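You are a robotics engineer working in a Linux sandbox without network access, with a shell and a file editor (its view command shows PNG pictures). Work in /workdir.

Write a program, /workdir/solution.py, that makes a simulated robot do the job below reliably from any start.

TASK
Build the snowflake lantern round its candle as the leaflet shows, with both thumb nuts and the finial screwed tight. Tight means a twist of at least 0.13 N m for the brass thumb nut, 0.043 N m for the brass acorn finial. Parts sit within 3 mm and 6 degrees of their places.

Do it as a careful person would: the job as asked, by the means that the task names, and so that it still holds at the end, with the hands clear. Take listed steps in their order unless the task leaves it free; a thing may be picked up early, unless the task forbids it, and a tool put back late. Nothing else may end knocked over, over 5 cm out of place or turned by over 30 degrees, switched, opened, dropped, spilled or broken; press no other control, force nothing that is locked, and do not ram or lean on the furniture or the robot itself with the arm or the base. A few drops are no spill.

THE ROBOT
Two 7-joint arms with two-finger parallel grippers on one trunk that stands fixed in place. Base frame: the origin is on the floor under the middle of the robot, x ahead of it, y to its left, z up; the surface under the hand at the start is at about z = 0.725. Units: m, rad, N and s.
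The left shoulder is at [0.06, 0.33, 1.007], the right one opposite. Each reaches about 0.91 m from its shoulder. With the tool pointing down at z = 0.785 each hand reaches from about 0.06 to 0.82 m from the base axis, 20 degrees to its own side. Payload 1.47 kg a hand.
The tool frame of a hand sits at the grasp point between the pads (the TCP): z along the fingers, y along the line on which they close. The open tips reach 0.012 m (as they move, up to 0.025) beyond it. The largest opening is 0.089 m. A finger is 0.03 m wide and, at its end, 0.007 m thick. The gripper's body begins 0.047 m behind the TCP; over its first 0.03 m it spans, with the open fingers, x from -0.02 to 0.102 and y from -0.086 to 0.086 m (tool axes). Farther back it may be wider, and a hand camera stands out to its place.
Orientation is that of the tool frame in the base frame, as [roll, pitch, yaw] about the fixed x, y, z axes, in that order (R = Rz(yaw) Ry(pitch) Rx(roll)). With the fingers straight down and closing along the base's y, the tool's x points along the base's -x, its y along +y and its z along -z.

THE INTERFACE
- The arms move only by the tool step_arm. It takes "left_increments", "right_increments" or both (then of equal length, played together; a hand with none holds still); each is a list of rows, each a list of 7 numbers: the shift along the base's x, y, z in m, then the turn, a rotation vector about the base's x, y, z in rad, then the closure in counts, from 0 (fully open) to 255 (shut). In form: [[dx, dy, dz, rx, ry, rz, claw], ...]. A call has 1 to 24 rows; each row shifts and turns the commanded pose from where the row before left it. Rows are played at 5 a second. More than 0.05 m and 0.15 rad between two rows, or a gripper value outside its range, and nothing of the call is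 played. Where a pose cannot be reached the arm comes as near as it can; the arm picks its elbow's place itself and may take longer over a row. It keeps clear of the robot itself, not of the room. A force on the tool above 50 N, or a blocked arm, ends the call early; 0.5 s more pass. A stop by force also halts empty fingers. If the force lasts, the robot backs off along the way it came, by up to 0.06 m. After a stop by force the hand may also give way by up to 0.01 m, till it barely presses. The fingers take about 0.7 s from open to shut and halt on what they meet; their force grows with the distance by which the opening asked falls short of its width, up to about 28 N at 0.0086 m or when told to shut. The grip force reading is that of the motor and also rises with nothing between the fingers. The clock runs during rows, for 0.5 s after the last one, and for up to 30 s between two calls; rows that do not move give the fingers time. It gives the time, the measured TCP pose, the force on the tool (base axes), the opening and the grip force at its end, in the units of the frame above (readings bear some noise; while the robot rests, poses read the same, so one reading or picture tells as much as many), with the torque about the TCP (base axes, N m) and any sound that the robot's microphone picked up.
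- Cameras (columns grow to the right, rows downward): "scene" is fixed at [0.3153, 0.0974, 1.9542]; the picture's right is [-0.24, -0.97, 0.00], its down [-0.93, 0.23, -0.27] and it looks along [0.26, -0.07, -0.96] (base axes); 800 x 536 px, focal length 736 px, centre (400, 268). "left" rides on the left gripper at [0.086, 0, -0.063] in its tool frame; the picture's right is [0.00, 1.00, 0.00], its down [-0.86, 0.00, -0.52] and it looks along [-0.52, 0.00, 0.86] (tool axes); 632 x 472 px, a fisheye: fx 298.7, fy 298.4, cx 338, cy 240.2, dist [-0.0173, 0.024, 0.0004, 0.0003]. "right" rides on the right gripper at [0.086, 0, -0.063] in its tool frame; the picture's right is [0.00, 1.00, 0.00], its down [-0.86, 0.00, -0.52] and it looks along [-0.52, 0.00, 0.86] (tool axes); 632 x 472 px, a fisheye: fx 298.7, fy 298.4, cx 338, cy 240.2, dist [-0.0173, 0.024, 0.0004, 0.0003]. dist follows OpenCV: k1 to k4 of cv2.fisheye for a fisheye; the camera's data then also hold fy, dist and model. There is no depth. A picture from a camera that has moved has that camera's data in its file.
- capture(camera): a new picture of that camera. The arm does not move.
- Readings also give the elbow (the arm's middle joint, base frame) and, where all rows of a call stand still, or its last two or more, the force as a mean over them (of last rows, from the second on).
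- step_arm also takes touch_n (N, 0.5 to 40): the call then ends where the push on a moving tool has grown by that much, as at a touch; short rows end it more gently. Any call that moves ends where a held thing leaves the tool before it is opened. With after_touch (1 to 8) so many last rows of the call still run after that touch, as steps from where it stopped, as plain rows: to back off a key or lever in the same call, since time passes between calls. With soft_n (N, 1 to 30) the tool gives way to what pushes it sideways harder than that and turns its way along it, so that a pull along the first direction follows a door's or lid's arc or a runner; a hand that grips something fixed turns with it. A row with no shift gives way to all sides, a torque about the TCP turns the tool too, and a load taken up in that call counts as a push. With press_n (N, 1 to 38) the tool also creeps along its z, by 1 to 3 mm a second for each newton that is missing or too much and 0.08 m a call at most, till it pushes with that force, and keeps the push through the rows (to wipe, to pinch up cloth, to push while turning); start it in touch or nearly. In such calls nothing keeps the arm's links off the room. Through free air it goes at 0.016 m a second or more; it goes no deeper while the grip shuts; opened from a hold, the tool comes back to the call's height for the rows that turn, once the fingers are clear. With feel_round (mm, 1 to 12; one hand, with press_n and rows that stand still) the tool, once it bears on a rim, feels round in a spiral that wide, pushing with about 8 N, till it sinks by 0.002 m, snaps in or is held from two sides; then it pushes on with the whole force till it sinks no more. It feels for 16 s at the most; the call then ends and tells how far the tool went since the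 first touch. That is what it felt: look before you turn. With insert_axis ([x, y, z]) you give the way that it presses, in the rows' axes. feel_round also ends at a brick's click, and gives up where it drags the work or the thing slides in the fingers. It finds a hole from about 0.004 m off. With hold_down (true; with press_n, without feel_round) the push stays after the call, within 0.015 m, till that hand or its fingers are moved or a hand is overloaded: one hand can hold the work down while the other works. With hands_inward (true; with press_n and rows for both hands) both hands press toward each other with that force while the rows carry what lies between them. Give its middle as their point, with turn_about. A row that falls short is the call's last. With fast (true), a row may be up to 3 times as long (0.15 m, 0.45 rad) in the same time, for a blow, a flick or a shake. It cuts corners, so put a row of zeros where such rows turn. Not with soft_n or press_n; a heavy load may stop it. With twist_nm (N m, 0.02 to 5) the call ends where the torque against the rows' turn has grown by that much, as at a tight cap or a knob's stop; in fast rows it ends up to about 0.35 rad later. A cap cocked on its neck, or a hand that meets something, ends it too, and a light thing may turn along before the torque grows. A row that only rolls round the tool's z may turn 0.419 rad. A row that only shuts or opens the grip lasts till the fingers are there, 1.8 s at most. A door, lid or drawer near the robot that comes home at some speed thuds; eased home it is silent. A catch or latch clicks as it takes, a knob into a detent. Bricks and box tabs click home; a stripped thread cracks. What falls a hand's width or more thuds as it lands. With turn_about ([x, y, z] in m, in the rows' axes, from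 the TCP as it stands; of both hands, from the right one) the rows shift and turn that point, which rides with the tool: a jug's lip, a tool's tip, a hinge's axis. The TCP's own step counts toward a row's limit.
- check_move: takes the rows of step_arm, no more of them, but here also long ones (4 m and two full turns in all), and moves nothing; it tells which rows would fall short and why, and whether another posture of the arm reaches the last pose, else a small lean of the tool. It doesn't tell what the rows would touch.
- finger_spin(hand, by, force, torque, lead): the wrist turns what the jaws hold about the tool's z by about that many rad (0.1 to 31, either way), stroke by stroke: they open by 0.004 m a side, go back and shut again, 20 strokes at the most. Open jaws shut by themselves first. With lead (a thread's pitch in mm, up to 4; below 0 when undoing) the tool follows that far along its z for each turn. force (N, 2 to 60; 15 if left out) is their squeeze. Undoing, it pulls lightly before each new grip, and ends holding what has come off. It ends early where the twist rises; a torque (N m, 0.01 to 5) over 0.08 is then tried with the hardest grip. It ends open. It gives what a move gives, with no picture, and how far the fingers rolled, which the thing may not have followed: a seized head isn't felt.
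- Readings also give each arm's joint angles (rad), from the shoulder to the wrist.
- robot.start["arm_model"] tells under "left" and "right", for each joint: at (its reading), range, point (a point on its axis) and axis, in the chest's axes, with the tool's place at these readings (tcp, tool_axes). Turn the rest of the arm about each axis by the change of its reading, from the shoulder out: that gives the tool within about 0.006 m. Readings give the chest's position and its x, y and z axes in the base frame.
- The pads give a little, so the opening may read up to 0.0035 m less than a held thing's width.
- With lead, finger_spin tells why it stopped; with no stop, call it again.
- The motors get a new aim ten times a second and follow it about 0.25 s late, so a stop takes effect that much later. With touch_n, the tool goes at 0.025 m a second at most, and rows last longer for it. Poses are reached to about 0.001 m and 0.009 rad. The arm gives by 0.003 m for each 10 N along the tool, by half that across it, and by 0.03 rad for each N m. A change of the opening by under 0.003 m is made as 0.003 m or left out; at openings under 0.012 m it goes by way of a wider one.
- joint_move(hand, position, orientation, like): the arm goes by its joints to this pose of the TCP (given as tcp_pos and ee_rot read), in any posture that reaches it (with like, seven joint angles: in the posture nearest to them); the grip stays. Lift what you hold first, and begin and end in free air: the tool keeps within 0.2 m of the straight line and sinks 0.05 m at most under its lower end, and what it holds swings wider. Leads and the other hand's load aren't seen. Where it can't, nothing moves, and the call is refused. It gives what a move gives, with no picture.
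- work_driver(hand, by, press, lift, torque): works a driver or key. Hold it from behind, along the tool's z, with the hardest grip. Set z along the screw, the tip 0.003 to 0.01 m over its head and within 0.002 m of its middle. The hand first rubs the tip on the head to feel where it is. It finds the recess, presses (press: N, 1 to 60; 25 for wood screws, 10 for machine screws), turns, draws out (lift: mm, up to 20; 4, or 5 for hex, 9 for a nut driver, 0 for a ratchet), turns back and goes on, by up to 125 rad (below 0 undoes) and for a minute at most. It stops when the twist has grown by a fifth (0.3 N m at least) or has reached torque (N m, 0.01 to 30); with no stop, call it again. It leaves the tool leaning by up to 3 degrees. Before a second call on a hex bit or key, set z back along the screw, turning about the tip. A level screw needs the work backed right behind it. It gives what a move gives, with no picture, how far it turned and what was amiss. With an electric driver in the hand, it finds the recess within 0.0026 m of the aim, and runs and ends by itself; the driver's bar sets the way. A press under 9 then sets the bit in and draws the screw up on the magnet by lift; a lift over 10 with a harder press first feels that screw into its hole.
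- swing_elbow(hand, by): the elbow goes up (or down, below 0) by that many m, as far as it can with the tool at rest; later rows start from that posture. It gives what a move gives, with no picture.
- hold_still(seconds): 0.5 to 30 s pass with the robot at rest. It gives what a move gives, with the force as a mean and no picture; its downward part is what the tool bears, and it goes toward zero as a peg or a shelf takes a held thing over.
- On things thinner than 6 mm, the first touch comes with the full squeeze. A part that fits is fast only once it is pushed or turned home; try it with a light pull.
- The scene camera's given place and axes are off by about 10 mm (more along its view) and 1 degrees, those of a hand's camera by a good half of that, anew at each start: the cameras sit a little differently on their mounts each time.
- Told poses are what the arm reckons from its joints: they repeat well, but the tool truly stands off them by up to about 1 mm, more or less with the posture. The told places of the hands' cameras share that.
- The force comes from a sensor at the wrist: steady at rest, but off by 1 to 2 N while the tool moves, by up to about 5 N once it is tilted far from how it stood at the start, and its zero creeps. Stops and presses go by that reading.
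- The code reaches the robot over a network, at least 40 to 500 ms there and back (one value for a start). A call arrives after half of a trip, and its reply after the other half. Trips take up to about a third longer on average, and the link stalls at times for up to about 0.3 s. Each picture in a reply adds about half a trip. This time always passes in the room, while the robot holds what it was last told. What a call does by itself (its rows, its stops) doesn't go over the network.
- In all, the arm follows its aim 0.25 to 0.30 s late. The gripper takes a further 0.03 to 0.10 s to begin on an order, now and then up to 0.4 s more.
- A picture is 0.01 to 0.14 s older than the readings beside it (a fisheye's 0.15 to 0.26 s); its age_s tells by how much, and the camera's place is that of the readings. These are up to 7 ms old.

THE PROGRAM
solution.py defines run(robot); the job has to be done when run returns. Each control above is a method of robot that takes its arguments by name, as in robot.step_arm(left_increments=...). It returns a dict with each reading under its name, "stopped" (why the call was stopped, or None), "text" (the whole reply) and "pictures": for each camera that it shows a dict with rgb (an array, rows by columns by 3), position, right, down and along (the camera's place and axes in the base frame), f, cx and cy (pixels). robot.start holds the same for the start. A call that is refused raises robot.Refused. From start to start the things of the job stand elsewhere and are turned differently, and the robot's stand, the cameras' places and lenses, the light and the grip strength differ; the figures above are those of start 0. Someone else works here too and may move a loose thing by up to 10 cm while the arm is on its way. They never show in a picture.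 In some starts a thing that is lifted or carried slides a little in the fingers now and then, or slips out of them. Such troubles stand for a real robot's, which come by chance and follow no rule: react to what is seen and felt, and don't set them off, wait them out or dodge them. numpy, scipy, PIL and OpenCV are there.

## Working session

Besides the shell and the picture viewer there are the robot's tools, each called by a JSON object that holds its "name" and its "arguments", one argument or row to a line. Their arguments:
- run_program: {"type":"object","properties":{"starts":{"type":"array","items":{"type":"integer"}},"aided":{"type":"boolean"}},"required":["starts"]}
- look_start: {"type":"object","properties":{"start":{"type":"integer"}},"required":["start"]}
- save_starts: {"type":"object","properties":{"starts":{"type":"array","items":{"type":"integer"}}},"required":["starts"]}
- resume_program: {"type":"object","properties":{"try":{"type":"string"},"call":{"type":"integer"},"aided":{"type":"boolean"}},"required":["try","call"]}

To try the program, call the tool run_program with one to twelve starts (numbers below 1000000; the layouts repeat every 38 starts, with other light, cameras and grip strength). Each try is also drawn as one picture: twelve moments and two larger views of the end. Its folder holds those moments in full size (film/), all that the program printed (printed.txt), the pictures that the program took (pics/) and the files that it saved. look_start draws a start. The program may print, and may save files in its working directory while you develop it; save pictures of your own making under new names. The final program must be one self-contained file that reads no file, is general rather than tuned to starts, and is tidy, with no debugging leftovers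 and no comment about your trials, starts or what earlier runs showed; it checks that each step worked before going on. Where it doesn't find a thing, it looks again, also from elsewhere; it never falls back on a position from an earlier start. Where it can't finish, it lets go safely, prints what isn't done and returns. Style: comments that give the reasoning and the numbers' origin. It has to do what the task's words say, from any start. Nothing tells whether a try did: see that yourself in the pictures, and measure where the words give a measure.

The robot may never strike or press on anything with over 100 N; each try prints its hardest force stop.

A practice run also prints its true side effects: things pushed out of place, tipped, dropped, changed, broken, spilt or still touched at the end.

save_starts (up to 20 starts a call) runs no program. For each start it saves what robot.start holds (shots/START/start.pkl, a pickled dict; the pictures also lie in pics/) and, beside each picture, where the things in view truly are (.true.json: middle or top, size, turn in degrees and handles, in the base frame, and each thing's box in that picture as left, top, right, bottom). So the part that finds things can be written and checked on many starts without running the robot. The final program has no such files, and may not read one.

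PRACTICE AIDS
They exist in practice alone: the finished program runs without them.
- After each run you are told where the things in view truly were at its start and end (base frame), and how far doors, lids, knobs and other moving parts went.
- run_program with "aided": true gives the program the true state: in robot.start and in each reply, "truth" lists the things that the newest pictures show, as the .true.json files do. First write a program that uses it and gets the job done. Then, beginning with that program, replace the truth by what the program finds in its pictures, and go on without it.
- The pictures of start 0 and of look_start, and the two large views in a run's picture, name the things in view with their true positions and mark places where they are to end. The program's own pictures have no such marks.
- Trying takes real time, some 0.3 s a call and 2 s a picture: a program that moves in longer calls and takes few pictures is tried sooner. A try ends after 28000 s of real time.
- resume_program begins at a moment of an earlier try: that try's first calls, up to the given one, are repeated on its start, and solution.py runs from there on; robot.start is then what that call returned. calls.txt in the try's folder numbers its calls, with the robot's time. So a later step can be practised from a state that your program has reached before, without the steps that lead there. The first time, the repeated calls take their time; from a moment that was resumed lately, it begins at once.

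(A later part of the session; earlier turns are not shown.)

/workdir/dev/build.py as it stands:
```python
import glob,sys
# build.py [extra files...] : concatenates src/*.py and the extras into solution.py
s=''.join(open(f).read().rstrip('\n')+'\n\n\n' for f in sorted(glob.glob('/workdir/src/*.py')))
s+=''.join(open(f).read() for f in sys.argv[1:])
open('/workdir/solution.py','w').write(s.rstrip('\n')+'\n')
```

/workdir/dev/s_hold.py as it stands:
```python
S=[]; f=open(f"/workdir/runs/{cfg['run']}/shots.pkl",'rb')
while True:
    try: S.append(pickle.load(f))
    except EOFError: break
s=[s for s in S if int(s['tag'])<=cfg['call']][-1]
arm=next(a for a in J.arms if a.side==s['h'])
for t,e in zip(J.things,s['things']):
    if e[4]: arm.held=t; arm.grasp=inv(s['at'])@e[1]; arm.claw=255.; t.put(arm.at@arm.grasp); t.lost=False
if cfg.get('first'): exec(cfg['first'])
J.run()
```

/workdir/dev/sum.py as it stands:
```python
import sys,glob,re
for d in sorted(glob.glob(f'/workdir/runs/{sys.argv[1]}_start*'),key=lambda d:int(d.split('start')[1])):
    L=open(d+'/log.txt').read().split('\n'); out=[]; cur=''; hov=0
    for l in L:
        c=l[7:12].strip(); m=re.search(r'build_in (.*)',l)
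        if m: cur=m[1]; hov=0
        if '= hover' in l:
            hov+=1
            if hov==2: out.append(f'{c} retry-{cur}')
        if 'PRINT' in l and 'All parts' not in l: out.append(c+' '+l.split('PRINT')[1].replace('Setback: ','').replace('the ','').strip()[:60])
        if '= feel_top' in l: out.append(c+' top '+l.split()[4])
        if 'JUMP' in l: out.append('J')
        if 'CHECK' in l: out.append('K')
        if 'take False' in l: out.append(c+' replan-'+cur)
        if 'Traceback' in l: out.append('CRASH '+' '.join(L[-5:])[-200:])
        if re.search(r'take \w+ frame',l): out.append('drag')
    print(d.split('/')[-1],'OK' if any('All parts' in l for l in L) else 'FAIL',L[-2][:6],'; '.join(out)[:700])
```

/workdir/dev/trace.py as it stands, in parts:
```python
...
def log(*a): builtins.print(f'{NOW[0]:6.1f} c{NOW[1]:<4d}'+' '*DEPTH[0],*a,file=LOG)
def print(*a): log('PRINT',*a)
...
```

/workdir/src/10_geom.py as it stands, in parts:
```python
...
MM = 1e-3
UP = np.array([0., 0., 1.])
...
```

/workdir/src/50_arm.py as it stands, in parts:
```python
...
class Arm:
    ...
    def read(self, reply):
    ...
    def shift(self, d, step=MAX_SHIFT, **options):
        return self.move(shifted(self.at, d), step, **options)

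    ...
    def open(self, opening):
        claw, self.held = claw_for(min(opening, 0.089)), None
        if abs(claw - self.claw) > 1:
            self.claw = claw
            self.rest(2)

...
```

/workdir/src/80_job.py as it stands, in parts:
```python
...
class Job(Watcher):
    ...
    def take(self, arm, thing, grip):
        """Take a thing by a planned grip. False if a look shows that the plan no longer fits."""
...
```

```bash
cd /workdir && grep -v "park\|   look\|STOP in" runs/049_start164/log.txt | cut -c1-170 | head -70
```

```text
   0.0 c246  true_up left
 434.6 c249   = see 0.0009 holder <0.6376 0.1306 0.7250 y89.8 t0.0> ttilt 0 err [0.6, -0.4, 0.0] yaw -0.2 
 442.0 c251   = lower True (0.0500)<0.6994 0.1321 0.8892 y-89.8 t11.2>[-0.1 -0.1  0.2] foot 0.7690 
 449.7 c256  draw_back
 449.7 c256  build_in pane
 449.7 c256   bring left
 454.1 c259    = see_in_hand None grasp [-22.3, 0.6, 117.9] tilt 0.3  ttilt 0 err [-7.4, 1.6, 0.4] yaw 0.5 
 454.1 c259    = see 0.0074 frame <0.5643 -0.1323 0.7250 y71.6 t0.0> ttilt 0 err [-0.7, -0.3, -12.0] yaw -0.4 
 454.1 c259   = bring <0.0560 -0.0000 0.0200 y-90.0 t0.0>  
 454.1 c259   set_in left <0.5820 -0.0791 0.7450 y-18.4 t0.0> 0.1500 0.0010
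 457.2 c261    = hover True <0.5796 -0.0777 1.0197 y-18.7 t12.0> 
 465.1 c263    = lower True (0.0340)<0.5797 -0.0777 0.9908 y-18.6 t12.2>[-0.7  0.   0.4] foot 0.8708 
 467.2 c265    = see_in_hand None grasp [-22.3, 0.6, 117.9] tilt 0.3  ttilt 0 err [-7.1, 2.1, 0.3] yaw 0.5 
 473.1 c270    = hover True <0.5799 -0.0783 1.0199 y-18.2 t12.1> 
 481.0 c272    = lower True (0.0340)<0.5804 -0.0780 0.9908 y-18.2 t12.2>[-0.4 -0.1  0.1] foot 0.8708 
 483.1 c274    = see_in_hand None grasp [-22.3, 0.6, 117.9] tilt 0.2  ttilt 0 err [-7.8, 1.4, 0.3] yaw -0.0 
 488.9 c279    = hover True <0.5800 -0.0781 1.0197 y-18.7 t11.6> 
 496.8 c281    = lower True (0.0340)<0.5795 -0.0779 0.9913 y-18.7 t11.7>[-0.3 -0.3  0. ] foot 0.8713 
 498.9 c283    = see_in_hand None grasp [-22.3, 0.6, 117.9] tilt 0.4  ttilt 0 err [-7.0, 1.8, 0.3] yaw 0.6 
 501.5 c285    = hover True <0.5817 -0.0785 1.0194 y-18.7 t12.0> 
 509.4 c287    = lower True (0.0340)<0.5813 -0.0785 0.9908 y-18.7 t12.1>[-0.5  0.1  0.5] foot 0.8708 
 511.6 c289    = see_in_hand None grasp [-22.3, 0.6, 117.9] tilt 0.1  ttilt 0 err [-6.9, 1.5, 0.4] yaw 0.5 
 515.2 c292    = hover True <0.5769 -0.0781 1.0199 y-18.8 t12.2> 
 523.3 c294    = lower True (0.0340)<0.5777 -0.0782 0.9905 y-18.8 t12.3>[-0.5 -0.2  0.3] foot 0.8705 
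 525.4 c296    = see_in_hand None grasp [-22.3, 0.6, 117.9] tilt 0.5  ttilt 1 err [-7.6, 1.9, 0.3] yaw 0.5 
 528.2 c298    = hover True <0.5826 -0.0787 1.0194 y-18.7 t12.0> 
 536.1 c300    = lower True (0.0340)<0.5830 -0.0788 0.9909 y-18.6 t12.1>[-0.5  0.1  0.2] foot 0.8709 
 538.2 c302    = see_in_hand None grasp [-22.3, 0.6, 117.9] tilt 0.4  ttilt 0 err [-7.4, 2.2, 0.2] yaw 0.6 
 540.9 c304    = hover True <0.5772 -0.0769 1.0205 y-18.6 t11.9> 
 548.9 c306    = lower True (0.0340)<0.5767 -0.0770 0.9909 y-18.6 t12.1>[ 0.  -0.2  0.2] foot 0.8709 
 551.0 c308    = see_in_hand None grasp [-22.3, 0.6, 117.9] tilt 0.0  ttilt 0 err [-7.2, 1.8, 0.8] yaw 0.6 
 553.7 c310    = hover True <0.5834 -0.0793 1.0197 y-18.6 t11.9> 
 561.7 c312    = lower True (0.0340)<0.5840 -0.0786 0.9909 y-18.6 t12.0>[-0.3 -0.2  0.4] foot 0.8709 
 563.8 c314    = see_in_hand None grasp [-22.3, 0.6, 117.9] tilt 0.1  ttilt 0 err [-7.5, 1.6, -0.1] yaw 0.6 
 571.0 c320    = hover True <0.5762 -0.0769 1.0202 y-18.6 t11.9> 
 579.0 c322    = lower True (0.0340)<0.5765 -0.0769 0.9904 y-18.7 t12.3>[-0.6 -0.4  0.5] foot 0.8704 
 581.1 c324    = see_in_hand None grasp [-22.3, 0.6, 117.9] tilt 0.3  ttilt 0 err [-7.2, 2.1, -0.1] yaw 0.6 
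 583.8 c326    = hover True <0.5851 -0.0799 1.0197 y-18.7 t11.7> 
 591.8 c328    = lower True (0.0340)<0.5847 -0.0799 0.9908 y-18.7 t12.2>[-0.8 -0.2  0.4] foot 0.8708 
 593.9 c330    = see_in_hand None grasp [-22.3, 0.6, 117.9] tilt 0.2  ttilt 0 err [-7.1, 1.3, 0.3] yaw 0.5 
 596.8 c332    = hover True <0.5755 -0.0770 1.0196 y-18.7 t11.7> 
 604.9 c334    = lower True (0.0340)<0.5753 -0.0765 0.9908 y-18.7 t12.2>[-0.8  0.   0.5] foot 0.8708 
 607.0 c336    = see_in_hand None grasp [-22.3, 0.6, 117.9] tilt 0.3  ttilt 0 err [-6.8, 1.8, -0.3] yaw 0.5 
 614.4 c342    = hover True <0.5856 -0.0788 1.0197 y-18.7 t12.1> 
 622.4 c344    = lower True (0.0340)<0.5857 -0.0792 0.9908 y-18.7 t12.2>[-0.9 -0.1  0.4] foot 0.8708 
 624.5 c346    = see_in_hand None grasp [-22.3, 0.6, 117.9] tilt 0.2  ttilt 0 err [-6.7, 1.6, 0.4] yaw 0.5 
 631.8 c352    = hover True <0.5741 -0.0753 1.0200 y-18.5 t11.9> 
 640.5 c354    = lower False (0.0340)<0.5734 -0.0756 0.9847 y-18.4 t11.8>[-0.6 -0.6 -0.4] foot 0.8647 
 647.9 c356    = lower False (0.1157,0.0040,8)<0.5736 -0.0758 0.8687 y-18.5 t11.9>[-0.6 -0.8 -1.2] foot 0.7487 
 649.9 c357    = lower True (0.0090)<0.5736 -0.0760 0.8651 y-18.5 t11.9>[-1.1 -0.4 -0.1] foot 0.7451 
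 652.7 c359  build_in pane
 652.7 c359   take right pane <0.6136 0.1285 0.8519 y-90.2 t11.5>
 661.9 c363    swing_elbow {'hand': 'right', 'by': 0.02}
 667.5 c366    = see 0.0012 holder <0.6367 0.1305 0.7250 y90.0 t0.0> ttilt 0 err [-0.3, -0.5, 0.0] yaw -0.0 
 669.2 c368    = see 0.0010 holder <0.6367 0.1298 0.7250 y90.1 t0.0> ttilt 0 err [-0.3, -1.2, 0.0] yaw 0.1 
 678.4 c374   = take True op 0.0029 
 678.4 c374   bring right
 686.4 c378    = see_in_hand None grasp [21.6, -0.0, 119.9] tilt 0.1  ttilt 1 err [-1.0, 2.4, 20.9] yaw 0.2 
 686.4 c378    = see 0.0017 frame <0.5643 -0.1306 0.7250 y71.6 t0.0> ttilt 0 err [-0.7, 1.4, -12.0] yaw -0.4 
 686.4 c378   = bring <-0.0000 -0.0560 0.0200 y180.0 t0.0>  
 686.4 c378   set_in right <0.6174 -0.1483 0.7450 y-108.4 t0.0> 0.1500 0.0010
 689.2 c380    = hover True <0.6183 -0.1460 1.0217 y71.7 t11.4> 
 697.9 c382    = lower False (0.0340)<0.6183 -0.1454 0.9868 y71.7 t11.8>[ 0.2  0.4 -0.3] foot 0.8650 
 705.0 c384    = lower True (0.1160,0.0040,8)<0.6189 -0.1453 0.8878 y71.7 t11.7>[0.5 0.1 0.7] foot 0.7660 
 705.0 c384    feel_top right pane <0.6174 -0.1483 0.7450 y-108.4 t0.0>
 705.0 c384     let_go right [0.     0.     0.0284]
 715.6 c389     = lower True (0.0242)<0.6190 -0.1452 0.8946 y71.7 t11.7>[0.2 0.4 1.3] 
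 716.9 c390    = feel_top -0.0016  
 718.4 c391  build_in pane
 718.4 c391   take right pane <0.5647 0.1296 0.8521 y90.1 t0.0>
```

```bash
cd /workdir && grep -n "def true_up" -A16 src/80_job.py && head -8 runs/049_start164/log.txt | cut -c1-200 && sed -n 245,252p runs/049_start164/calls.txt
```

```text
171:    def true_up(self, arm):
172-        """No picture shows whether a pane has swung in the fingers. It is stood on the holder beside a free slot,
173-        where it rights itself as they loosen."""
174-        pane, rise = arm.held, 0.04 * UP
175-        spots = [slot @ pose((0, 0.01, HOLDER.height - SLOT_FLOOR)) for slot in self.free_slots()]
176-        for _, T, spot in by_effort((self.effort(arm, T, rise, 0.012, [pane]), T, spot)
177-                                    for spot in spots for T in tool_poses(PANE, spot, arm.grasp))[:1]:
178-            self.travel(arm, shifted(T, rise))
179-            if self.see(arm, self.holder) < 5 * MM and arm.lower(0.05):
180-                arm.open(0.012)
181-                arm.move(T, 3 * MM, touch_n=4)
182-                arm.close()
183-                arm.hold(pane, spot)
184-                arm.shift(rise, 10 * MM)
185-
186-    def set_in(self, arm, place, ledge, step):
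187-        """Lower the candle, a pane, the rim or the roof into its place. Only a part that has found its recess, grooves,
   0.0 c246  true_up left
 434.6 c249    look 0 left <0.6994 0.1325 0.9129 y-89.8 t11.3>
 434.6 c249   = see 0.0009 holder <0.6376 0.1306 0.7250 y89.8 t0.0> ttilt 0 err [0.6, -0.4, 0.0] yaw -0.2 
 442.0 c251    STOP in row 4 (left hand): the force on the tool changed by as much [0.6994, 0.1321, 0.8892] [-0.1, -0.1, 0.2] [0.07, -0.08, 0.03] {}
 442.0 c251   = lower True (0.0500)<0.6994 0.1321 0.8892 y-89.8 t11.2>[-0.1 -0.1  0.2] foot 0.7690 
 449.7 c256  draw_back
 449.7 c256  build_in pane
 449.7 c256   bring left
245 429.9 s step_arm
246 430.1 s capture
247 430.6 s check_move
248 434.6 s step_arm
249 434.8 s capture
250 440.5 s step_arm
251 442.0 s step_arm
252 443.3 s step_arm
```

```bash
cd /workdir && python - <<'E'
p='src/80_job.py'; s=open(p).read()
s=s.replace("""        pane, rise = arm.held, 0.04 * UP
        spots =""","""        pane, rise = arm.held, 0.04 * UP
        with suppress(Setback):   # it may also have slid, and hang between the studs
            arm.shift(0.025 * UP, 10 * MM)
        spots =""")
open(p,'w').write(s)
E
echo "dict(run='047_start164',call=246,until='rim',script='s_hold.py',first='J.true_up(arm); J.put_back(arm); J.see(arm,J.holder); J.bring_test=1')" > dev/res.txt
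python dev/build.py dev/trace.py dev/resume.py
```

```text
(no output)
```

{"name": "resume_program", "arguments": {
  "try": "047_start164",
  "call": 246,
  "aided": true
}}

```text
start 164: the program ran to its end; ended at 719 s after 182 calls; force stops 0; side effects: none; picture: runs/050_start164/film.png
truly, at the start (base frame, m): red lantern frame middle [0.566, -0.135, 0.81], turned 70.0 degrees; cream church candle middle [0.614, 0.023, 0.772], turned 4.0 degrees; snowflake pane middle [0.568, 0.131, 0.793], turned -90.0 degrees; snowflake pane middle [0.616, 0.131, 0.793], turned -90.0 degrees; snowflake pane middle [0.659, 0.131, 0.793], turned -90.0 degrees; snowflake pane middle [0.707, 0.13, 0.793], turned -90.0 degrees; red top rim middle [0.51, -0.413, 0.731], turned -163.0 degrees; green lantern roof middle [0.597, 0.28, 0.761], turned 173.0 degrees; brass thumb nut middle [0.632, -0.333, 0.732], turned 98.0 degrees; brass thumb nut middle [0.845, -0.348, 0.732], turned -126.0 degrees; brass acorn finial middle [0.4, 0.136, 0.737], turned -12.0 degrees
truly, at the end (base frame, m): red lantern frame middle [0.566, -0.135, 0.81], turned 70.0 degrees; cream church candle middle [0.566, -0.134, 0.785], turned -109.0 degrees; snowflake pane middle [0.545, -0.188, 0.807], turned 159.0 degrees; snowflake pane middle [0.619, -0.156, 0.807], turned 69.0 degrees; snowflake pane middle [0.586, -0.083, 0.807], turned 160.0 degrees; snowflake pane middle [0.513, -0.115, 0.807], turned 70.0 degrees; red top rim middle [0.51, -0.413, 0.731], turned -163.0 degrees; green lantern roof middle [0.597, 0.28, 0.761], turned 173.0 degrees; brass thumb nut middle [0.632, -0.333, 0.732], turned 98.0 degrees; brass thumb nut middle [0.845, -0.348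, 0.732], turned -126.0 degrees; brass acorn finial middle [0.4, 0.136, 0.737], turned -12.0 degrees; snowflake lantern leaflet middle [0.882, -0.099, 0.858], turned -90.0 degrees; pane holder middle [0.637, 0.13, 0.739], turned -90.0 degrees
```

```bash
cd /workdir && grep -v "park\|   look\|STOP in\|see_in_hand\|hover" runs/050_start164/log.txt | cut -c1-150 | head -60
```

```text
   0.0 c246  true_up left
 436.0 c250   = see 0.0009 holder <0.6375 0.1307 0.7250 y89.7 t0.0> ttilt 0 err [0.5, -0.3, 0.0] yaw -0.3 
 443.5 c252   = lower True (0.0500)<0.6995 0.1326 0.8893 y-89.9 t11.2>[-0.4 -0.2  0.8] foot 0.7691 
 451.1 c257  put_back left
 452.6 c259   set_in left <0.7095 0.1304 0.7310 y89.7 t0.0> 0.0220 0.0010
 457.9 c262    = lower True (0.0340)<0.7107 0.1326 0.8736 y-90.1 t11.9>[-0.2  0.1  0.1] foot 0.7531 
 467.2 c270    = lower True (0.0340)<0.7110 0.1330 0.8733 y-90.1 t11.9>[-0.4  0.   0.6] foot 0.7528 
 474.6 c276    = lower True (0.0340)<0.7101 0.1316 0.8731 y-90.1 t12.0>[-0.5  0.   0.1] foot 0.7526 
 481.0 c281    = lower True (0.0340)<0.7106 0.1347 0.8730 y-90.1 t12.1>[-0.3 -0.1  0.2] foot 0.7525 
 487.4 c286    = lower True (0.0340)<0.7099 0.1304 0.8732 y-90.1 t12.1>[-0.5  0.1  0.3] foot 0.7527 
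 494.9 c292    = lower True (0.0340)<0.7113 0.1349 0.8736 y-90.5 t11.8>[-0.3  0.1  0.3] foot 0.7531 
 505.6 c301    = lower True (0.0340)<0.7102 0.1301 0.8732 y-90.1 t12.1>[-0.4 -0.5 -0.2] foot 0.7527 
 513.5 c307    = lower True (0.0340)<0.7103 0.1374 0.8712 y-90.1 t11.8>[-0.5  0.3 -0.4] foot 0.7507 
 524.5 c316    = lower True (0.0340)<0.7105 0.1284 0.8736 y-90.1 t11.8>[-0.3 -0.2  0.4] foot 0.7531 
 540.3 c326    = lower True (0.0340)<0.7101 0.1379 0.8512 y-90.1 t11.9>[-0.4  0.1  0.1] foot 0.7307 
 540.3 c326   let_go left [0.    0.    0.045]
 543.2 c329  = see 0.0002 holder <0.6375 0.1306 0.7250 y89.7 t0.0> ttilt 0 err [0.5, 0.6, 0.0] yaw -0.3 
 543.2 c329  draw_back
 543.2 c329  build_in pane
 543.2 c329   take left pane <0.7095 0.1324 0.8519 y-90.3 t11.5>
 547.0 c333    = see 0.0004 holder <0.6372 0.1306 0.7250 y89.8 t0.0> ttilt 0 err [0.2, 0.6, 0.0] yaw -0.2 
 548.7 c335    = see 0.0007 holder <0.6376 0.1304 0.7250 y89.7 t0.0> ttilt 0 err [0.6, 0.4, 0.0] yaw -0.3 
 561.3 c344   = take True op 0.0029 
 561.3 c344   bring left
 565.8 c347    = see 0.0002 frame <0.5656 -0.1356 0.7250 y69.5 t0.0> ttilt 0 err [-0.4, -0.6, -12.0] yaw -0.5 
 565.8 c347   = bring <0.0560 -0.0000 0.0200 y-90.0 t0.0>  
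 565.8 c347   set_in left <0.5852 -0.0832 0.7450 y-20.5 t0.0> 0.1500 0.0010
 578.5 c352    = lower False (0.0340)<0.5829 -0.0813 0.9858 y-20.5 t11.4>[-0.5  0.1 -0.8] foot 0.8651 
 586.1 c354    = lower False (0.1161,0.0040,8)<0.5827 -0.0816 0.8685 y-20.5 t11.4>[-0.3 -0.5 -1. ] foot 0.7478 
 587.3 c355    = lower True (0.0090)<0.5831 -0.0816 0.8685 y-20.5 t11.4>[-0.7 -0.1 -0.9] foot 0.7478 
 587.3 c355    feel_top left pane <0.5852 -0.0832 0.7450 y-20.5 t0.0>
 587.3 c355     let_go left [0.     0.     0.0477]
 597.8 c360     = lower True (0.0248)<0.5836 -0.0824 0.8958 y-20.5 t11.4>[-0.4 -0.3  0.4] 
 599.1 c361    = feel_top -0.0004  
 600.6 c362  build_in pane
 600.6 c362   take right pane <0.6136 0.1283 0.8519 y-90.3 t11.5>
 609.6 c366    swing_elbow {'hand': 'right', 'by': 0.02}
 615.1 c369    = see 0.0011 holder <0.6367 0.1304 0.7250 y89.8 t0.0> ttilt 0 err [-0.3, 0.4, 0.0] yaw -0.2 
 616.9 c371    = see 0.0005 holder <0.6369 0.1300 0.7250 y89.9 t0.0> ttilt 0 err [-0.1, -0.0, 0.0] yaw -0.1 
 629.6 c380   = take True op 0.0029 
 629.6 c380   bring right
 637.3 c384    = see 0.0014 frame <0.5660 -0.1343 0.7250 y69.5 t0.0> ttilt 0 err [-0.0, 0.7, -12.0] yaw -0.5 
 637.3 c384   = bring <-0.0000 -0.0560 0.0200 y180.0 t0.0>  
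 637.3 c384   set_in right <0.6184 -0.1539 0.7450 y-110.5 t0.0> 0.1500 0.0010
 652.1 c391    = lower False (0.0340)<0.6197 -0.1512 0.9858 y69.4 t11.6>[ 0.3  0.4 -0.7] foot 0.8650 
 659.5 c393    = lower False (0.1160,0.0040,8)<0.6195 -0.1513 0.8696 y69.4 t11.6>[ 0.2  0.4 -0.4] foot 0.7488 
 661.5 c394    = lower True (0.0090)<0.6196 -0.1512 0.8664 y69.4 t11.6>[-0.1  0.3  0.5] foot 0.7456 
 664.3 c396  build_in pane
 664.3 c396   take right pane <0.5649 0.1301 0.8521 y89.9 t0.0>
 667.1 c398    swing_elbow {'hand': 'right', 'by': 0.04626775092422175}
 670.6 c401    = see 0.0014 holder <0.6375 0.1310 0.7250 y89.8 t0.0> ttilt 0 err [0.5, 1.0, 0.0] yaw -0.2 
 672.3 c403    = see 0.0018 holder <0.6363 0.1316 0.7250 y90.0 t0.0> ttilt 0 err [-0.7, 1.6, 0.0] yaw -0.0 
 685.3 c412   = take True op 0.0029 
 685.3 c412   bring right
 690.5 c415    = see 0.0007 frame <0.5653 -0.1345 0.7250 y69.5 t0.0> ttilt 0 err [-0.7, 0.5, -12.0] yaw -0.5 
 690.5 c415   = bring <-0.0560 0.0000 0.0200 y90.0 t0.0>  
 690.5 c415   set_in right <0.5457 -0.1869 0.7450 y159.5 t0.0> 0.1500 0.0010
 706.4 c423    = lower False (0.0340)<0.5469 -0.1886 0.9866 y-20.8 t0.5>[ 0.4  0.7 -0.6] foot 0.8651 
 714.0 c425    = lower False (0.1161,0.0040,8)<0.5466 -0.1881 0.8698 y-20.6 t0.2>[2.2 2.4 0.1] foot 0.7483 
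 715.8 c426    = lower True (0.0090)<0.5467 -0.1880 0.8674 y-20.7 t0.3>[0.7 0.6 0.8] foot 0.7459 
```

```bash
cd /workdir && python dev/build.py dev/trace.py
```

```text
(no output)
```

{"name": "run_program", "arguments": {
  "starts": [169,170,171,172,173,174,175,176,177,178,179,180],
  "aided": true
}}

```text
start 169: the program ran to its end; ended at 1236 s after 442 calls; force stops 0; side effects: none; picture: runs/051_start169/film.png
truly, at the start (base frame, m): red lantern frame middle [0.463, -0.015, 0.81], turned -13.0 degrees; cream church candle middle [0.642, -0.09, 0.772], turned -106.0 degrees; snowflake pane middle [0.499, 0.266, 0.793], turned -112.0 degrees; snowflake pane middle [0.544, 0.248, 0.793], turned -112.0 degrees; snowflake pane middle [0.584, 0.231, 0.793], turned -112.0 degrees; snowflake pane middle [0.629, 0.213, 0.793], turned -112.0 degrees; red top rim middle [0.761, -0.271, 0.731], turned 90.0 degrees; green lantern roof middle [0.538, 0.481, 0.761], turned -117.0 degrees; brass thumb nut middle [0.547, -0.243, 0.732], turned -54.0 degrees; brass thumb nut middle [0.722, 0.112, 0.732], turned -116.0 degrees; brass acorn finial middle [0.611, 0.035, 0.737], turned 12.0 degrees
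truly, at the end (base frame, m): red lantern frame middle [0.462, -0.016, 0.81], turned -13.0 degrees; snowflake pane middle [0.408, -0.003, 0.807], turned 77.0 degrees; red top rim middle [0.463, -0.015, 0.877], turned -13.0 degrees; green lantern roof middle [0.462, -0.015, 0.911], turned -103.0 degrees; brass thumb nut middle [0.395, -0.057, 0.89], turned -172.0 degrees; brass thumb nut middle [0.53, 0.026, 0.89], turned -74.0 degrees; brass acorn finial middle [0.462, -0.015, 0.955], turned 46.0 degrees

start 170: the program ran to its end; ended at 1517 s after 594 calls; force stops 0; side effects: none; picture: runs/051_start170/film.png
truly, at the start (base frame, m): red lantern frame middle [0.64, 0.004, 0.81], turned 82.0 degrees; cream church candle middle [0.51, -0.036, 0.772], turned 91.0 degrees; snowflake pane middle [0.488, 0.217, 0.793], turned -64.0 degrees; snowflake pane middle [0.531, 0.238, 0.793], turned -64.0 degrees; snowflake pane middle [0.571, 0.257, 0.793], turned -64.0 degrees; snowflake pane middle [0.614, 0.278, 0.793], turned -64.0 degrees; red top rim middle [0.574, -0.228, 0.731], turned -135.0 degrees; green lantern roof middle [0.811, 0.389, 0.761], turned -54.0 degrees; brass thumb nut middle [0.353, 0.017, 0.732], turned 82.0 degrees; brass thumb nut middle [0.712, -0.144, 0.732], turned 132.0 degrees; brass acorn finial middle [0.603, 0.421, 0.737], turned 71.0 degrees
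truly, at the end (base frame, m): red lantern frame middle [0.53, 0.006, 0.81], turned 83.0 degrees; cream church candle middle [0.531, 0.006, 0.785], turned -36.0 degrees; snowflake pane middle [0.474, 0.012, 0.807], turned -97.0 degrees; snowflake pane middle [0.537, 0.061, 0.807], turned -7.0 degrees; snowflake pane middle [0.585, -0.001, 0.807], turned -97.0 degrees; snowflake pane middle [0.524, -0.049, 0.807], turned -7.0 degrees; red top rim middle [0.53, 0.006, 0.877], turned -97.0 degrees; green lantern roof middle [0.53, 0.006, 0.911], turned -6.0 degrees; brass thumb nut middle [0.579, -0.056, 0.89], turned -63.0 degrees; brass thumb nut middle [0.481, 0.068, 0.89], turned -106.0 degrees; brass acorn finial middle [0.53, 0.006, 0.955], turned 98.0 degrees

start 171: the program ran to its end; ended at 1288 s after 480 calls; force stops 0; side effects: none; picture: runs/051_start171/film.png
truly, at the start (base frame, m): red lantern frame middle [0.568, -0.046, 0.81], turned -61.0 degrees; cream church candle middle [0.72, -0.07, 0.772], turned -29.0 degrees; snowflake pane middle [0.568, 0.158, 0.793], turned -94.0 degrees; snowflake pane middle [0.616, 0.154, 0.793], turned -94.0 degrees; snowflake pane middle [0.66, 0.151, 0.793], turned -94.0 degrees; snowflake pane middle [0.707, 0.147, 0.793], turned -94.0 degrees; red top rim middle [0.641, -0.25, 0.731], turned -1.0 degrees; green lantern roof middle [0.727, 0.39, 0.761], turned -93.0 degrees; brass thumb nut middle [0.38, -0.344, 0.732], turned -73.0 degrees; brass thumb nut middle [0.432, -0.211, 0.732], turned -60.0 degrees; brass acorn finial middle [0.511, 0.389, 0.737], turned 136.0 degrees; snowflake lantern leaflet middle [0.879, -0.05, 0.858], turned -90.0 degrees
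truly, at the end (base frame, m): red lantern frame middle [0.567, -0.046, 0.81], turned -62.0 degrees; cream church candle middle [0.567, -0.046, 0.785], turned 95.0 degrees; snowflake pane middle [0.593, -0.096, 0.807], turned -152.0 degrees; snowflake pane middle [0.616, -0.02, 0.807], turned 118.0 degrees; snowflake pane middle [0.54, 0.003, 0.807], turned -152.0 degrees; snowflake pane middle [0.518, -0.073, 0.807], turned -62.0 degrees; red top rim middle [0.566, -0.047, 0.877], turned -62.0 degrees; green lantern roof middle [0.566, -0.048, 0.911], turned 29.0 degrees; brass thumb nut middle [0.643, -0.069, 0.89], turned -52.0 degrees; brass thumb nut middle [0.491, -0.024, 0.89], turned -87.0 degrees; brass acorn finial middle [0.566, -0.048, 0.955], turned 156.0 degrees

start 172: the program ran to its end; ended at 1116 s after 422 calls; force stops 0; side effects: none; picture: runs/051_start172/film.png
truly, at the start (base frame, m): red lantern frame middle [0.453, -0.111, 0.81], turned -93.0 degrees; cream church candle middle [0.588, -0.155, 0.772], turned 151.0 degrees; snowflake pane middle [0.468, 0.204, 0.793], turned -120.0 degrees; snowflake pane middle [0.509, 0.18, 0.793], turned -120.0 degrees; snowflake pane middle [0.547, 0.158, 0.793], turned -120.0 degrees; snowflake pane middle [0.589, 0.134, 0.793], turned -120.0 degrees; red top rim middle [0.723, -0.357, 0.731], turned -111.0 degrees; green lantern roof middle [0.74, 0.294, 0.761], turned -6.0 degrees; brass thumb nut middle [0.62, -0.026, 0.732], turned -24.0 degrees; brass thumb nut middle [0.417, -0.283, 0.732], turned -176.0 degrees; brass acorn finial middle [0.509, 0.325, 0.737], turned 10.0 degrees; pane holder middle [0.528, 0.169, 0.739], turned -120.0 degrees
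truly, at the end (base frame, m): red lantern frame middle [0.452, -0.11, 0.81], turned -92.0 degrees; cream church candle middle [0.452, -0.109, 0.785], turned -79.0 degrees; snowflake pane middle [0.397, -0.108, 0.807], turned 88.0 degrees; snowflake pane middle [0.451, -0.165, 0.807], turned 178.0 degrees; red top rim middle [0.452, -0.11, 0.877], turned 89.0 degrees; green lantern roof middle [0.452, -0.109, 0.911], turned -91.0 degrees; brass thumb nut middle [0.506, -0.167, 0.89], turned 30.0 degrees; brass thumb nut middle [0.398, -0.052, 0.89], turned -61.0 degrees; brass acorn finial middle [0.452, -0.109, 0.955], turned -31.0 degrees

start 173: the program ran to its end; ended at 1325 s after 542 calls; force stops 0; side effects: none; picture: runs/051_start173/film.png
truly, at the start (base frame, m): red lantern frame middle [0.555, -0.173, 0.81], turned -156.0 degrees; cream church candle middle [0.717, -0.29, 0.772], turned -87.0 degrees; snowflake pane middle [0.46, 0.079, 0.793], turned -111.0 degrees; snowflake pane middle [0.505, 0.062, 0.793], turned -111.0 degrees; snowflake pane middle [0.546, 0.047, 0.793], turned -111.0 degrees; snowflake pane middle [0.591, 0.03, 0.793], turned -111.0 degrees; red top rim middle [0.672, -0.411, 0.731], turned 84.0 degrees; green lantern roof middle [0.673, 0.298, 0.761], turned -62.0 degrees; brass thumb nut middle [0.695, -0.539, 0.732], turned -176.0 degrees; brass thumb nut middle [0.382, -0.275, 0.732], turned -161.0 degrees; brass acorn finial middle [0.887, 0.128, 0.737], turned 125.0 degrees; pane holder middle [0.526, 0.054, 0.739], turned -111.0 degrees
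truly, at the end (base frame, m): red lantern frame middle [0.554, -0.172, 0.81], turned -155.0 degrees; snowflake pane middle [0.502, -0.195, 0.807], turned -65.0 degrees; red top rim middle [0.553, -0.171, 0.877], turned 25.0 degrees; green lantern roof middle [0.553, -0.172, 0.911], turned 115.0 degrees; brass thumb nut middle [0.581, -0.098, 0.89], turned 176.0 degrees; brass thumb nut middle [0.526, -0.247, 0.89], turned 122.0 degrees; brass acorn finial middle [0.553, -0.172, 0.955], turned -67.0 degrees

start 174: the program ran to its end; ended at 1499 s after 567 calls; force stops 0; side effects: none; picture: runs/051_start174/film.png
truly, at the start (base frame, m): red lantern frame middle [0.557, -0.053, 0.81], turned -86.0 degrees; cream church candle middle [0.531, -0.23, 0.772], turned -9.0 degrees; snowflake pane middle [0.52, 0.111, 0.793], turned -91.0 degrees; snowflake pane middle [0.568, 0.11, 0.793], turned -91.0 degrees; snowflake pane middle [0.611, 0.109, 0.793], turned -91.0 degrees; snowflake pane middle [0.659, 0.108, 0.793], turned -91.0 degrees; red top rim middle [0.738, -0.32, 0.731], turned -114.0 degrees; green lantern roof middle [0.699, 0.34, 0.761], turned 42.0 degrees; brass thumb nut middle [0.397, -0.095, 0.732], turned -82.0 degrees; brass thumb nut middle [0.668, -0.11, 0.732], turned 131.0 degrees; brass acorn finial middle [0.515, 0.307, 0.737], turned 28.0 degrees; pane holder middle [0.589, 0.109, 0.739], turned -91.0 degrees; snowflake lantern leaflet middle [0.822, 0.022, 0.858], turned -87.0 degrees
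truly, at the end (base frame, m): red lantern frame middle [0.47, -0.08, 0.81], turned -86.0 degrees; cream church candle middle [0.471, -0.08, 0.785], turned 134.0 degrees; snowflake pane middle [0.466, -0.024, 0.807], turned -176.0 degrees; snowflake pane middle [0.415, -0.084, 0.807], turned 94.0 degrees; snowflake pane middle [0.526, -0.075, 0.807], turned -86.0 degrees; red top rim middle [0.471, -0.08, 0.877], turned 95.0 degrees; green lantern roof middle [0.471, -0.08, 0.911], turned -85.0 degrees; brass thumb nut middle [0.53, -0.131, 0.89], turned -69.0 degrees; brass thumb nut middle [0.41, -0.028, 0.89], turned 60.0 degrees; brass acorn finial middle [0.471, -0.08, 0.955], turned -55.0 degrees

start 175: the program ran to its end; ended at 1367 s after 484 calls; force stops 0; side effects: none; picture: runs/051_start175/film.png
truly, at the start (base frame, m): red lantern frame middle [0.606, 0.065, 0.81], turned -93.0 degrees; cream church candle middle [0.557, -0.095, 0.772], turned -97.0 degrees; snowflake pane middle [0.435, 0.239, 0.793], turned -71.0 degrees; snowflake pane middle [0.48, 0.255, 0.793], turned -71.0 degrees; snowflake pane middle [0.522, 0.27, 0.793], turned -71.0 degrees; snowflake pane middle [0.567, 0.286, 0.793], turned -71.0 degrees; red top rim middle [0.716, -0.331, 0.731], turned 39.0 degrees; green lantern roof middle [0.766, 0.464, 0.761], turned 57.0 degrees; brass thumb nut middle [0.71, 0.196, 0.732], turned -160.0 degrees; brass thumb nut middle [0.71, -0.076, 0.732], turned -167.0 degrees; brass acorn finial middle [0.709, 0.315, 0.737], turned 103.0 degrees
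truly, at the end (base frame, m): red lantern frame middle [0.606, 0.064, 0.81], turned -94.0 degrees; snowflake pane middle [0.55, 0.069, 0.807], turned -94.0 degrees; red top rim middle [0.608, 0.065, 0.877], turned 86.0 degrees; green lantern roof middle [0.608, 0.065, 0.911], turned 176.0 degrees; brass thumb nut middle [0.554, 0.124, 0.89], turned 96.0 degrees; brass thumb nut middle [0.659, 0.005, 0.89], turned -2.0 degrees; brass acorn finial middle [0.608, 0.065, 0.955], turned 64.0 degrees

start 176: the program ran to its end; ended at 1232 s after 480 calls; force stops 0; side effects: none; picture: runs/051_start176/film.png
truly, at the start (base frame, m): red lantern frame middle [0.651, -0.048, 0.81], turned -88.0 degrees; cream church candle middle [0.72, -0.216, 0.772], turned 5.0 degrees; snowflake pane middle [0.565, 0.125, 0.793], turned -85.0 degrees; snowflake pane middle [0.612, 0.129, 0.793], turned -85.0 degrees; snowflake pane middle [0.656, 0.132, 0.793], turned -85.0 degrees; snowflake pane middle [0.704, 0.137, 0.793], turned -85.0 degrees; red top rim middle [0.707, -0.388, 0.731], turned 79.0 degrees; green lantern roof middle [0.669, 0.417, 0.761], turned -64.0 degrees; brass thumb nut middle [0.625, -0.192, 0.732], turned 57.0 degrees; brass thumb nut middle [0.447, -0.292, 0.732], turned -168.0 degrees; brass acorn finial middle [0.515, -0.005, 0.737], turned 177.0 degrees
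truly, at the end (base frame, m): red lantern frame middle [0.48, -0.047, 0.81], turned -87.0 degrees; cream church candle middle [0.479, -0.047, 0.785], turned -92.0 degrees; snowflake pane middle [0.425, -0.05, 0.807], turned 93.0 degrees; snowflake pane middle [0.477, 0.01, 0.807], turned -177.0 degrees; snowflake pane middle [0.484, -0.103, 0.807], turned -177.0 degrees; red top rim middle [0.481, -0.047, 0.877], turned -86.0 degrees; green lantern roof middle [0.48, -0.047, 0.911], turned 3.0 degrees; brass thumb nut middle [0.539, -0.1, 0.89], turned 43.0 degrees; brass thumb nut middle [0.421, 0.006, 0.89], turned 47.0 degrees; brass acorn finial middle [0.48, -0.047, 0.955], turned -52.0 degrees

start 177: the program ran to its end; ended at 1395 s after 536 calls; force stops 0; side effects: none; picture: runs/051_start177/film.png
truly, at the start (base frame, m): red lantern frame middle [0.528, -0.025, 0.81], turned -80.0 degrees; cream church candle middle [0.559, -0.254, 0.772], turned -122.0 degrees; snowflake pane middle [0.571, 0.178, 0.793], turned -90.0 degrees; snowflake pane middle [0.619, 0.178, 0.793], turned -90.0 degrees; snowflake pane middle [0.663, 0.177, 0.793], turned -90.0 degrees; snowflake pane middle [0.711, 0.177, 0.793], turned -90.0 degrees; red top rim middle [0.721, -0.389, 0.731], turned 171.0 degrees; green lantern roof middle [0.681, 0.418, 0.761], turned -15.0 degrees; brass thumb nut middle [0.651, 0.074, 0.732], turned -47.0 degrees; brass thumb nut middle [0.57, -0.157, 0.732], turned -102.0 degrees; brass acorn finial middle [0.46, 0.28, 0.737], turned 175.0 degrees; pane holder middle [0.641, 0.177, 0.739], turned -90.0 degrees
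truly, at the end (base frame, m): red lantern frame middle [0.528, -0.025, 0.81], turned -80.0 degrees; cream church candle middle [0.529, -0.025, 0.785], turned -151.0 degrees; snowflake pane middle [0.519, 0.03, 0.807], turned 10.0 degrees; snowflake pane middle [0.473, -0.035, 0.807], turned -81.0 degrees; snowflake pane middle [0.583, -0.016, 0.807], turned -80.0 degrees; snowflake pane middle [0.538, -0.08, 0.807], turned 10.0 degrees; red top rim middle [0.529, -0.026, 0.877], turned 100.0 degrees; green lantern roof middle [0.529, -0.026, 0.911], turned 100.0 degrees; brass thumb nut middle [0.463, 0.02, 0.89], turned 173.0 degrees; brass thumb nut middle [0.593, -0.071, 0.89], turned -132.0 degrees; brass acorn finial middle [0.529, -0.026, 0.955], turned 20.0 degrees

start 178: the program ran to its end; ended at 1637 s after 638 calls; force stops 0; side effects: none; picture: runs/051_start178/film.png
truly, at the start (base frame, m): red lantern frame middle [0.427, 0.013, 0.81], turned -76.0 degrees; cream church candle middle [0.592, -0.047, 0.772], turned 150.0 degrees; snowflake pane middle [0.563, 0.239, 0.793], turned -98.0 degrees; snowflake pane middle [0.61, 0.232, 0.793], turned -98.0 degrees; snowflake pane middle [0.654, 0.225, 0.793], turned -98.0 degrees; snowflake pane middle [0.701, 0.218, 0.793], turned -98.0 degrees; red top rim middle [0.823, -0.279, 0.731], turned 3.0 degrees; green lantern roof middle [0.615, 0.398, 0.761], turned -42.0 degrees; brass thumb nut middle [0.702, -0.029, 0.732], turned 1.0 degrees; brass thumb nut middle [0.62, -0.108, 0.732], turned 174.0 degrees; brass acorn finial middle [0.464, 0.236, 0.737], turned -156.0 degrees; pane holder middle [0.632, 0.228, 0.739], turned -98.0 degrees
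truly, at the end (base frame, m): red lantern frame middle [0.427, 0.013, 0.81], turned -76.0 degrees; cream church candle middle [0.428, 0.013, 0.785], turned -133.0 degrees; snowflake pane middle [0.415, 0.067, 0.807], turned 14.0 degrees; snowflake pane middle [0.374, -0.001, 0.807], turned 104.0 degrees; snowflake pane middle [0.442, -0.041, 0.807], turned -166.0 degrees; red top rim middle [0.428, 0.013, 0.877], turned -76.0 degrees; green lantern roof middle [0.429, 0.013, 0.911], turned 103.0 degrees; brass thumb nut middle [0.495, -0.027, 0.89], turned -19.0 degrees; brass thumb nut middle [0.359, 0.054, 0.89], turned 35.0 degrees; brass acorn finial middle [0.429, 0.013, 0.955], turned -29.0 degrees

start 179: the program ran to its end; ended at 1143 s after 441 calls; force stops 0; side effects: none; picture: runs/051_start179/film.png
truly, at the start (base frame, m): red lantern frame middle [0.462, 0.001, 0.81], turned -155.0 degrees; cream church candle middle [0.648, -0.204, 0.772], turned 117.0 degrees; snowflake pane middle [0.574, 0.183, 0.793], turned -90.0 degrees; snowflake pane middle [0.622, 0.183, 0.793], turned -90.0 degrees; snowflake pane middle [0.666, 0.182, 0.793], turned -90.0 degrees; snowflake pane middle [0.714, 0.182, 0.793], turned -90.0 degrees; red top rim middle [0.707, -0.404, 0.731], turned 75.0 degrees; green lantern roof middle [0.69, 0.341, 0.761], turned -1.0 degrees; brass thumb nut middle [0.708, -0.049, 0.732], turned 71.0 degrees; brass thumb nut middle [0.383, -0.138, 0.732], turned 155.0 degrees; brass acorn finial middle [0.424, 0.154, 0.737], turned -165.0 degrees; pane holder middle [0.644, 0.182, 0.739], turned -90.0 degrees
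truly, at the end (base frame, m): red lantern frame middle [0.462, 0.002, 0.81], turned -155.0 degrees; cream church candle middle [0.463, 0.002, 0.785], turned 39.0 degrees; snowflake pane middle [0.439, 0.054, 0.807], turned -155.0 degrees; snowflake pane middle [0.412, -0.021, 0.807], turned -65.0 degrees; snowflake pane middle [0.514, 0.025, 0.807], turned -65.0 degrees; snowflake pane middle [0.485, -0.049, 0.807], turned -155.0 degrees; red top rim middle [0.463, 0.003, 0.877], turned 25.0 degrees; green lantern roof middle [0.463, 0.003, 0.911], turned -64.0 degrees; brass thumb nut middle [0.49, 0.076, 0.89], turned -159.0 degrees; brass thumb nut middle [0.435, -0.072, 0.89], turned -144.0 degrees; brass acorn finial middle [0.463, 0.003, 0.955], turned -63.0 degrees

start 180: the program ran to its end; ended at 1461 s after 566 calls; force stops 0; side effects: none; picture: runs/051_start180/film.png
truly, at the start (base frame, m): red lantern frame middle [0.6, 0.03, 0.81], turned -111.0 degrees; cream church candle middle [0.496, -0.146, 0.772], turned 166.0 degrees; snowflake pane middle [0.46, 0.28, 0.793], turned -111.0 degrees; snowflake pane middle [0.505, 0.263, 0.793], turned -111.0 degrees; snowflake pane middle [0.546, 0.248, 0.793], turned -111.0 degrees; snowflake pane middle [0.591, 0.231, 0.793], turned -111.0 degrees; red top rim middle [0.711, -0.352, 0.731], turned -68.0 degrees; green lantern roof middle [0.809, 0.406, 0.761], turned -75.0 degrees; brass thumb nut middle [0.754, -0.104, 0.732], turned 83.0 degrees; brass thumb nut middle [0.58, -0.156, 0.732], turned -57.0 degrees; brass acorn finial middle [0.732, 0.174, 0.737], turned -150.0 degrees; pane holder middle [0.526, 0.255, 0.739], turned -111.0 degrees
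truly, at the end (base frame, m): red lantern frame middle [0.6, 0.028, 0.81], turned -111.0 degrees; cream church candle middle [0.6, 0.029, 0.785], turned -167.0 degrees; snowflake pane middle [0.652, 0.009, 0.807], turned -111.0 degrees; snowflake pane middle [0.548, 0.048, 0.807], turned 69.0 degrees; snowflake pane middle [0.62, 0.081, 0.807], turned -21.0 degrees; snowflake pane middle [0.58, -0.024, 0.807], turned -21.0 degrees; red top rim middle [0.601, 0.029, 0.877], turned -111.0 degrees; green lantern roof middle [0.601, 0.029, 0.911], turned -20.0 degrees; brass thumb nut middle [0.632, -0.044, 0.89], turned 109.0 degrees; brass thumb nut middle [0.567, 0.101, 0.89], turned 77.0 degrees; brass acorn finial middle [0.601, 0.029, 0.955], turned -6.0 degrees
```

```bash
cd /workdir && python dev/sum.py 051
```

```text
051_start169 OK 1235.6 c123 retry-pane
051_start170 OK 1517.2 drag; c160 retry-pane; c198 top -0.0008; c262 retry-pane; c284 fingers did not close on rim as they should; c463 roof slipped out of fingers
051_start171 OK 1288.3 J; c151 retry-pane
051_start172 OK 1115.8 c151 retry-pane; c263 retry-rim
051_start173 OK 1324.8 c142 retry-pane; c339 a move is out of reach of right arm; J; c466 right forearm has no room
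051_start174 OK 1498.8 J; drag; c170 retry-pane; c189 top -0.0015; c234 pane slipped out of fingers; c331 retry-rim; c347 nut slipped out of fingers
051_start175 OK 1366.9 c158 top -0.0005; c189 top -0.0007; c222 retry-pane; c254 top -0.0003
051_start176 OK 1232.3 drag
051_start177 OK 1394.8 c128 retry-pane; c224 top -0.0006; c245 rim slipped out of fingers; c290 rim slipped out of fingers
051_start178 OK 1636.8 c158 top -0.0006; c186 retry-pane; c197 top -0.0004; c225 top -0.0006; c246 rim slipped out of fingers; c309 rim slipped out of fingers; c354 rim slipped out of fingers; c431 nut slipped out of fingers
051_start179 OK 1143.0 
051_start180 OK 1460.6 c130 top -0.0008; c191 top -0.0006; c222 retry-pane; c262 top -0.0008; c421 roof slipped out of fingers
```

```bash
cd /workdir && awk '$2 ~ /^c/ {n=substr($2,2)+0; if (n>=268 && n<=325) print}' runs/051_start170/log.txt | grep -v "park\|   look\|enter True \(frame\|leaf\|hold\|roof\|fini\|nut\|other\)" | cut -c1-170 | head -24; echo; awk '$2 ~ /^c/ {n=substr($2,2)+0; if ((n>=325 && n<=350)||(n>=455&&n<=480)) print}' runs/051_start173/log.txt | grep -v "park\|   look" | cut -c1-170 | head -44
```

```text
 491.1 c269  build_in rim
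 491.1 c269   take right rim <0.6141 -0.1918 0.7519 y-45.0 t0.0>
 502.3 c274    swing_elbow {'hand': 'right', 'by': 0.06424544630769757}
 507.0 c277    = see 0.0035 rim <0.5741 -0.2276 0.7250 y45.1 t0.0> ttilt 0 err [0.1, 0.4, 0.0] yaw 0.1 
 508.7 c279    = see 0.0004 rim <0.5741 -0.2278 0.7250 y45.0 t0.0> ttilt 0 err [0.1, 0.2, 0.0] yaw -0.0 
 516.6 c284  PRINT Setback: the fingers did not close on the rim as they should
 516.6 c284  draw_back
 522.6 c288  survey
 558.9 c314   = enter True rim <0.5280 -0.3157 0.7250 y45.8 t0.0> ttilt 0 err [1.0, 0.3, 0.0] yaw -0.2 
 558.9 c314  build_in rim
 558.9 c314   take right rim <0.5677 -0.3544 0.7519 y45.8 t0.0>
 585.1 c318    swing_elbow {'hand': 'right', 'by': 0.02}
 588.8 c321    = see 0.0008 rim <0.5276 -0.3163 0.7250 y45.7 t0.0> ttilt 0 err [0.6, -0.3, 0.0] yaw -0.3 
 590.5 c323    = see 0.0003 rim <0.5278 -0.3166 0.7250 y45.7 t0.0> ttilt 0 err [0.8, -0.6, 0.0] yaw -0.3 

 690.4 c328    swing_elbow {'hand': 'right', 'by': 0.022631386032335943}
 697.2 c332    = see 0.0013 other nut <0.4112 -0.0609 0.7250 y0.0 t0.0> ttilt 0 err [1.2, -0.9, 0.1] yaw 12.0 
 698.7 c334    = see 0.0005 other nut <0.4109 -0.0612 0.7250 y0.0 t0.0> ttilt 0 err [0.9, -1.2, 0.1] yaw 12.0 
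 704.1 c339  PRINT Setback: a move is out of the reach of the right arm
 704.1 c339  draw_back
 705.4 c340  build_in other nut
 705.4 c340   take right other nut <0.4109 -0.0612 0.7534 y7.4 t0.0>
 706.9 c341    swing_elbow {'hand': 'right', 'by': 0.02}
 712.4 c344    = see 0.0004 other nut <0.4112 -0.0612 0.7250 y0.0 t0.0> ttilt 0 err [1.2, -1.2, 0.1] yaw 12.0 
 714.0 c346    = see 0.0005 other nut <0.4107 -0.0612 0.7250 y0.0 t0.0> ttilt 0 err [0.7, -1.2, 0.1] yaw 12.0 
1039.3 c455   take right finial <0.6463 0.2052 0.7559 y65.6 t45.8>
1042.9 c456     swing_elbow {'hand': 'left', 'by': 0.058192992017389145}
1053.3 c461    swing_elbow {'hand': 'right', 'by': 0.02}
1060.7 c465    = see 0.0111 finial <0.6521 0.2397 0.7348 y-91.0 t85.3> ttilt 85 err [0.8, -2.3, 0.4] yaw 22.0 
1062.5 c466    swing_elbow {'hand': 'right', 'by': 0.03979127625755119}
1062.5 c466  PRINT Setback: the right forearm has no room
1062.5 c466  draw_back
1062.5 c466  build_in finial
1062.5 c466   take left finial <0.6516 0.2117 0.7564 y-91.0 t17.2>
1067.4 c467     swing_elbow {'hand': 'right', 'by': 0.02}
1084.9 c475    = see 0.0026 finial <0.6509 0.2419 0.7348 y-91.2 t85.3> ttilt 85 err [-0.5, -0.1, 0.4] yaw 21.8 
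1086.5 c477    = see 0.0010 finial <0.6515 0.2425 0.7348 y-90.9 t85.3> ttilt 85 err [0.2, 0.4, 0.4] yaw 22.1 
```

```bash
cd /workdir && python - <<'E'
import glob,re
n=0
for d in sorted(glob.glob('runs/0[345]*_start*')):
    r=int(d[5:8])
    try: L=open(d+'/log.txt').read().split('\n')
    except: continue
    if not L[0].strip().startswith('0.0 c0'): continue
    n+=1; take=None
    for i,l in enumerate(L):
        m=re.search(r' take \w+ (.*?) <(\S+) (\S+) (\S+)',l)
        if m: take=m
        if 'slipped out' in l and take:
            s=re.search(r'\[([-\d.]+), ([-\d.]+), ([-\d.]+)\]',L[i-1]) if 'STOP' in L[i-1] else None
            if s: 
                dx=((float(s[1])-float(take[2]))**2+(float(s[2])-float(take[3]))**2)**.5; dz=float(s[3])-float(take[4])
                print(d[5:],take[1],'dxy %.0f dz %.0f'%(dx*1e3,dz*1e3),'OK' if any('All parts' in x for x in L) else 'FAIL')
            else: print(d[5:],take[1],'?')
print(n)
E
```

```text
032_start23 nut dxy 0 dz 45 OK
032_start23 nut dxy 56 dz 210 OK
032_start30 candle dxy 11 dz 203 OK
032_start30 roof dxy 1 dz 45 OK
032_start32 rim dxy 68 dz 211 OK
036_start113 roof dxy 42 dz 208 OK
036_start117 roof dxy 0 dz 39 OK
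036_start119 pane dxy 1 dz 37 FAIL
038_start121 pane dxy 1 dz 38 FAIL
038_start123 pane dxy 1 dz 167 OK
038_start124 rim dxy 1 dz 186 OK
038_start126 pane dxy 1 dz 38 FAIL
038_start128 roof dxy 14 dz 43 FAIL
038_start130 other nut dxy 14 dz 43 OK
044_start139 pane dxy 2 dz 38 OK
044_start142 other nut dxy 95 dz 206 OK
044_start142 other nut dxy 14 dz 38 OK
044_start142 finial dxy 0 dz 45 OK
046_start146 rim dxy 1 dz 168 OK
046_start148 roof dxy 3 dz 45 OK
046_start149 pane dxy 1 dz 158 FAIL
046_start153 candle dxy 2 dz 45 OK
051_start170 roof dxy 1 dz 45 OK
051_start174 pane dxy 1 dz 38 OK
051_start174 nut dxy 2 dz 45 OK
051_start177 rim dxy 190 dz 216 OK
051_start177 rim dxy 32 dz 211 OK
051_start178 rim dxy 499 dz 186 OK
051_start178 rim dxy 1 dz 155 OK
051_start178 rim dxy 2 dz 152 OK
051_start178 nut dxy 39 dz 209 OK
051_start180 roof dxy 572 dz 117 OK
86
```

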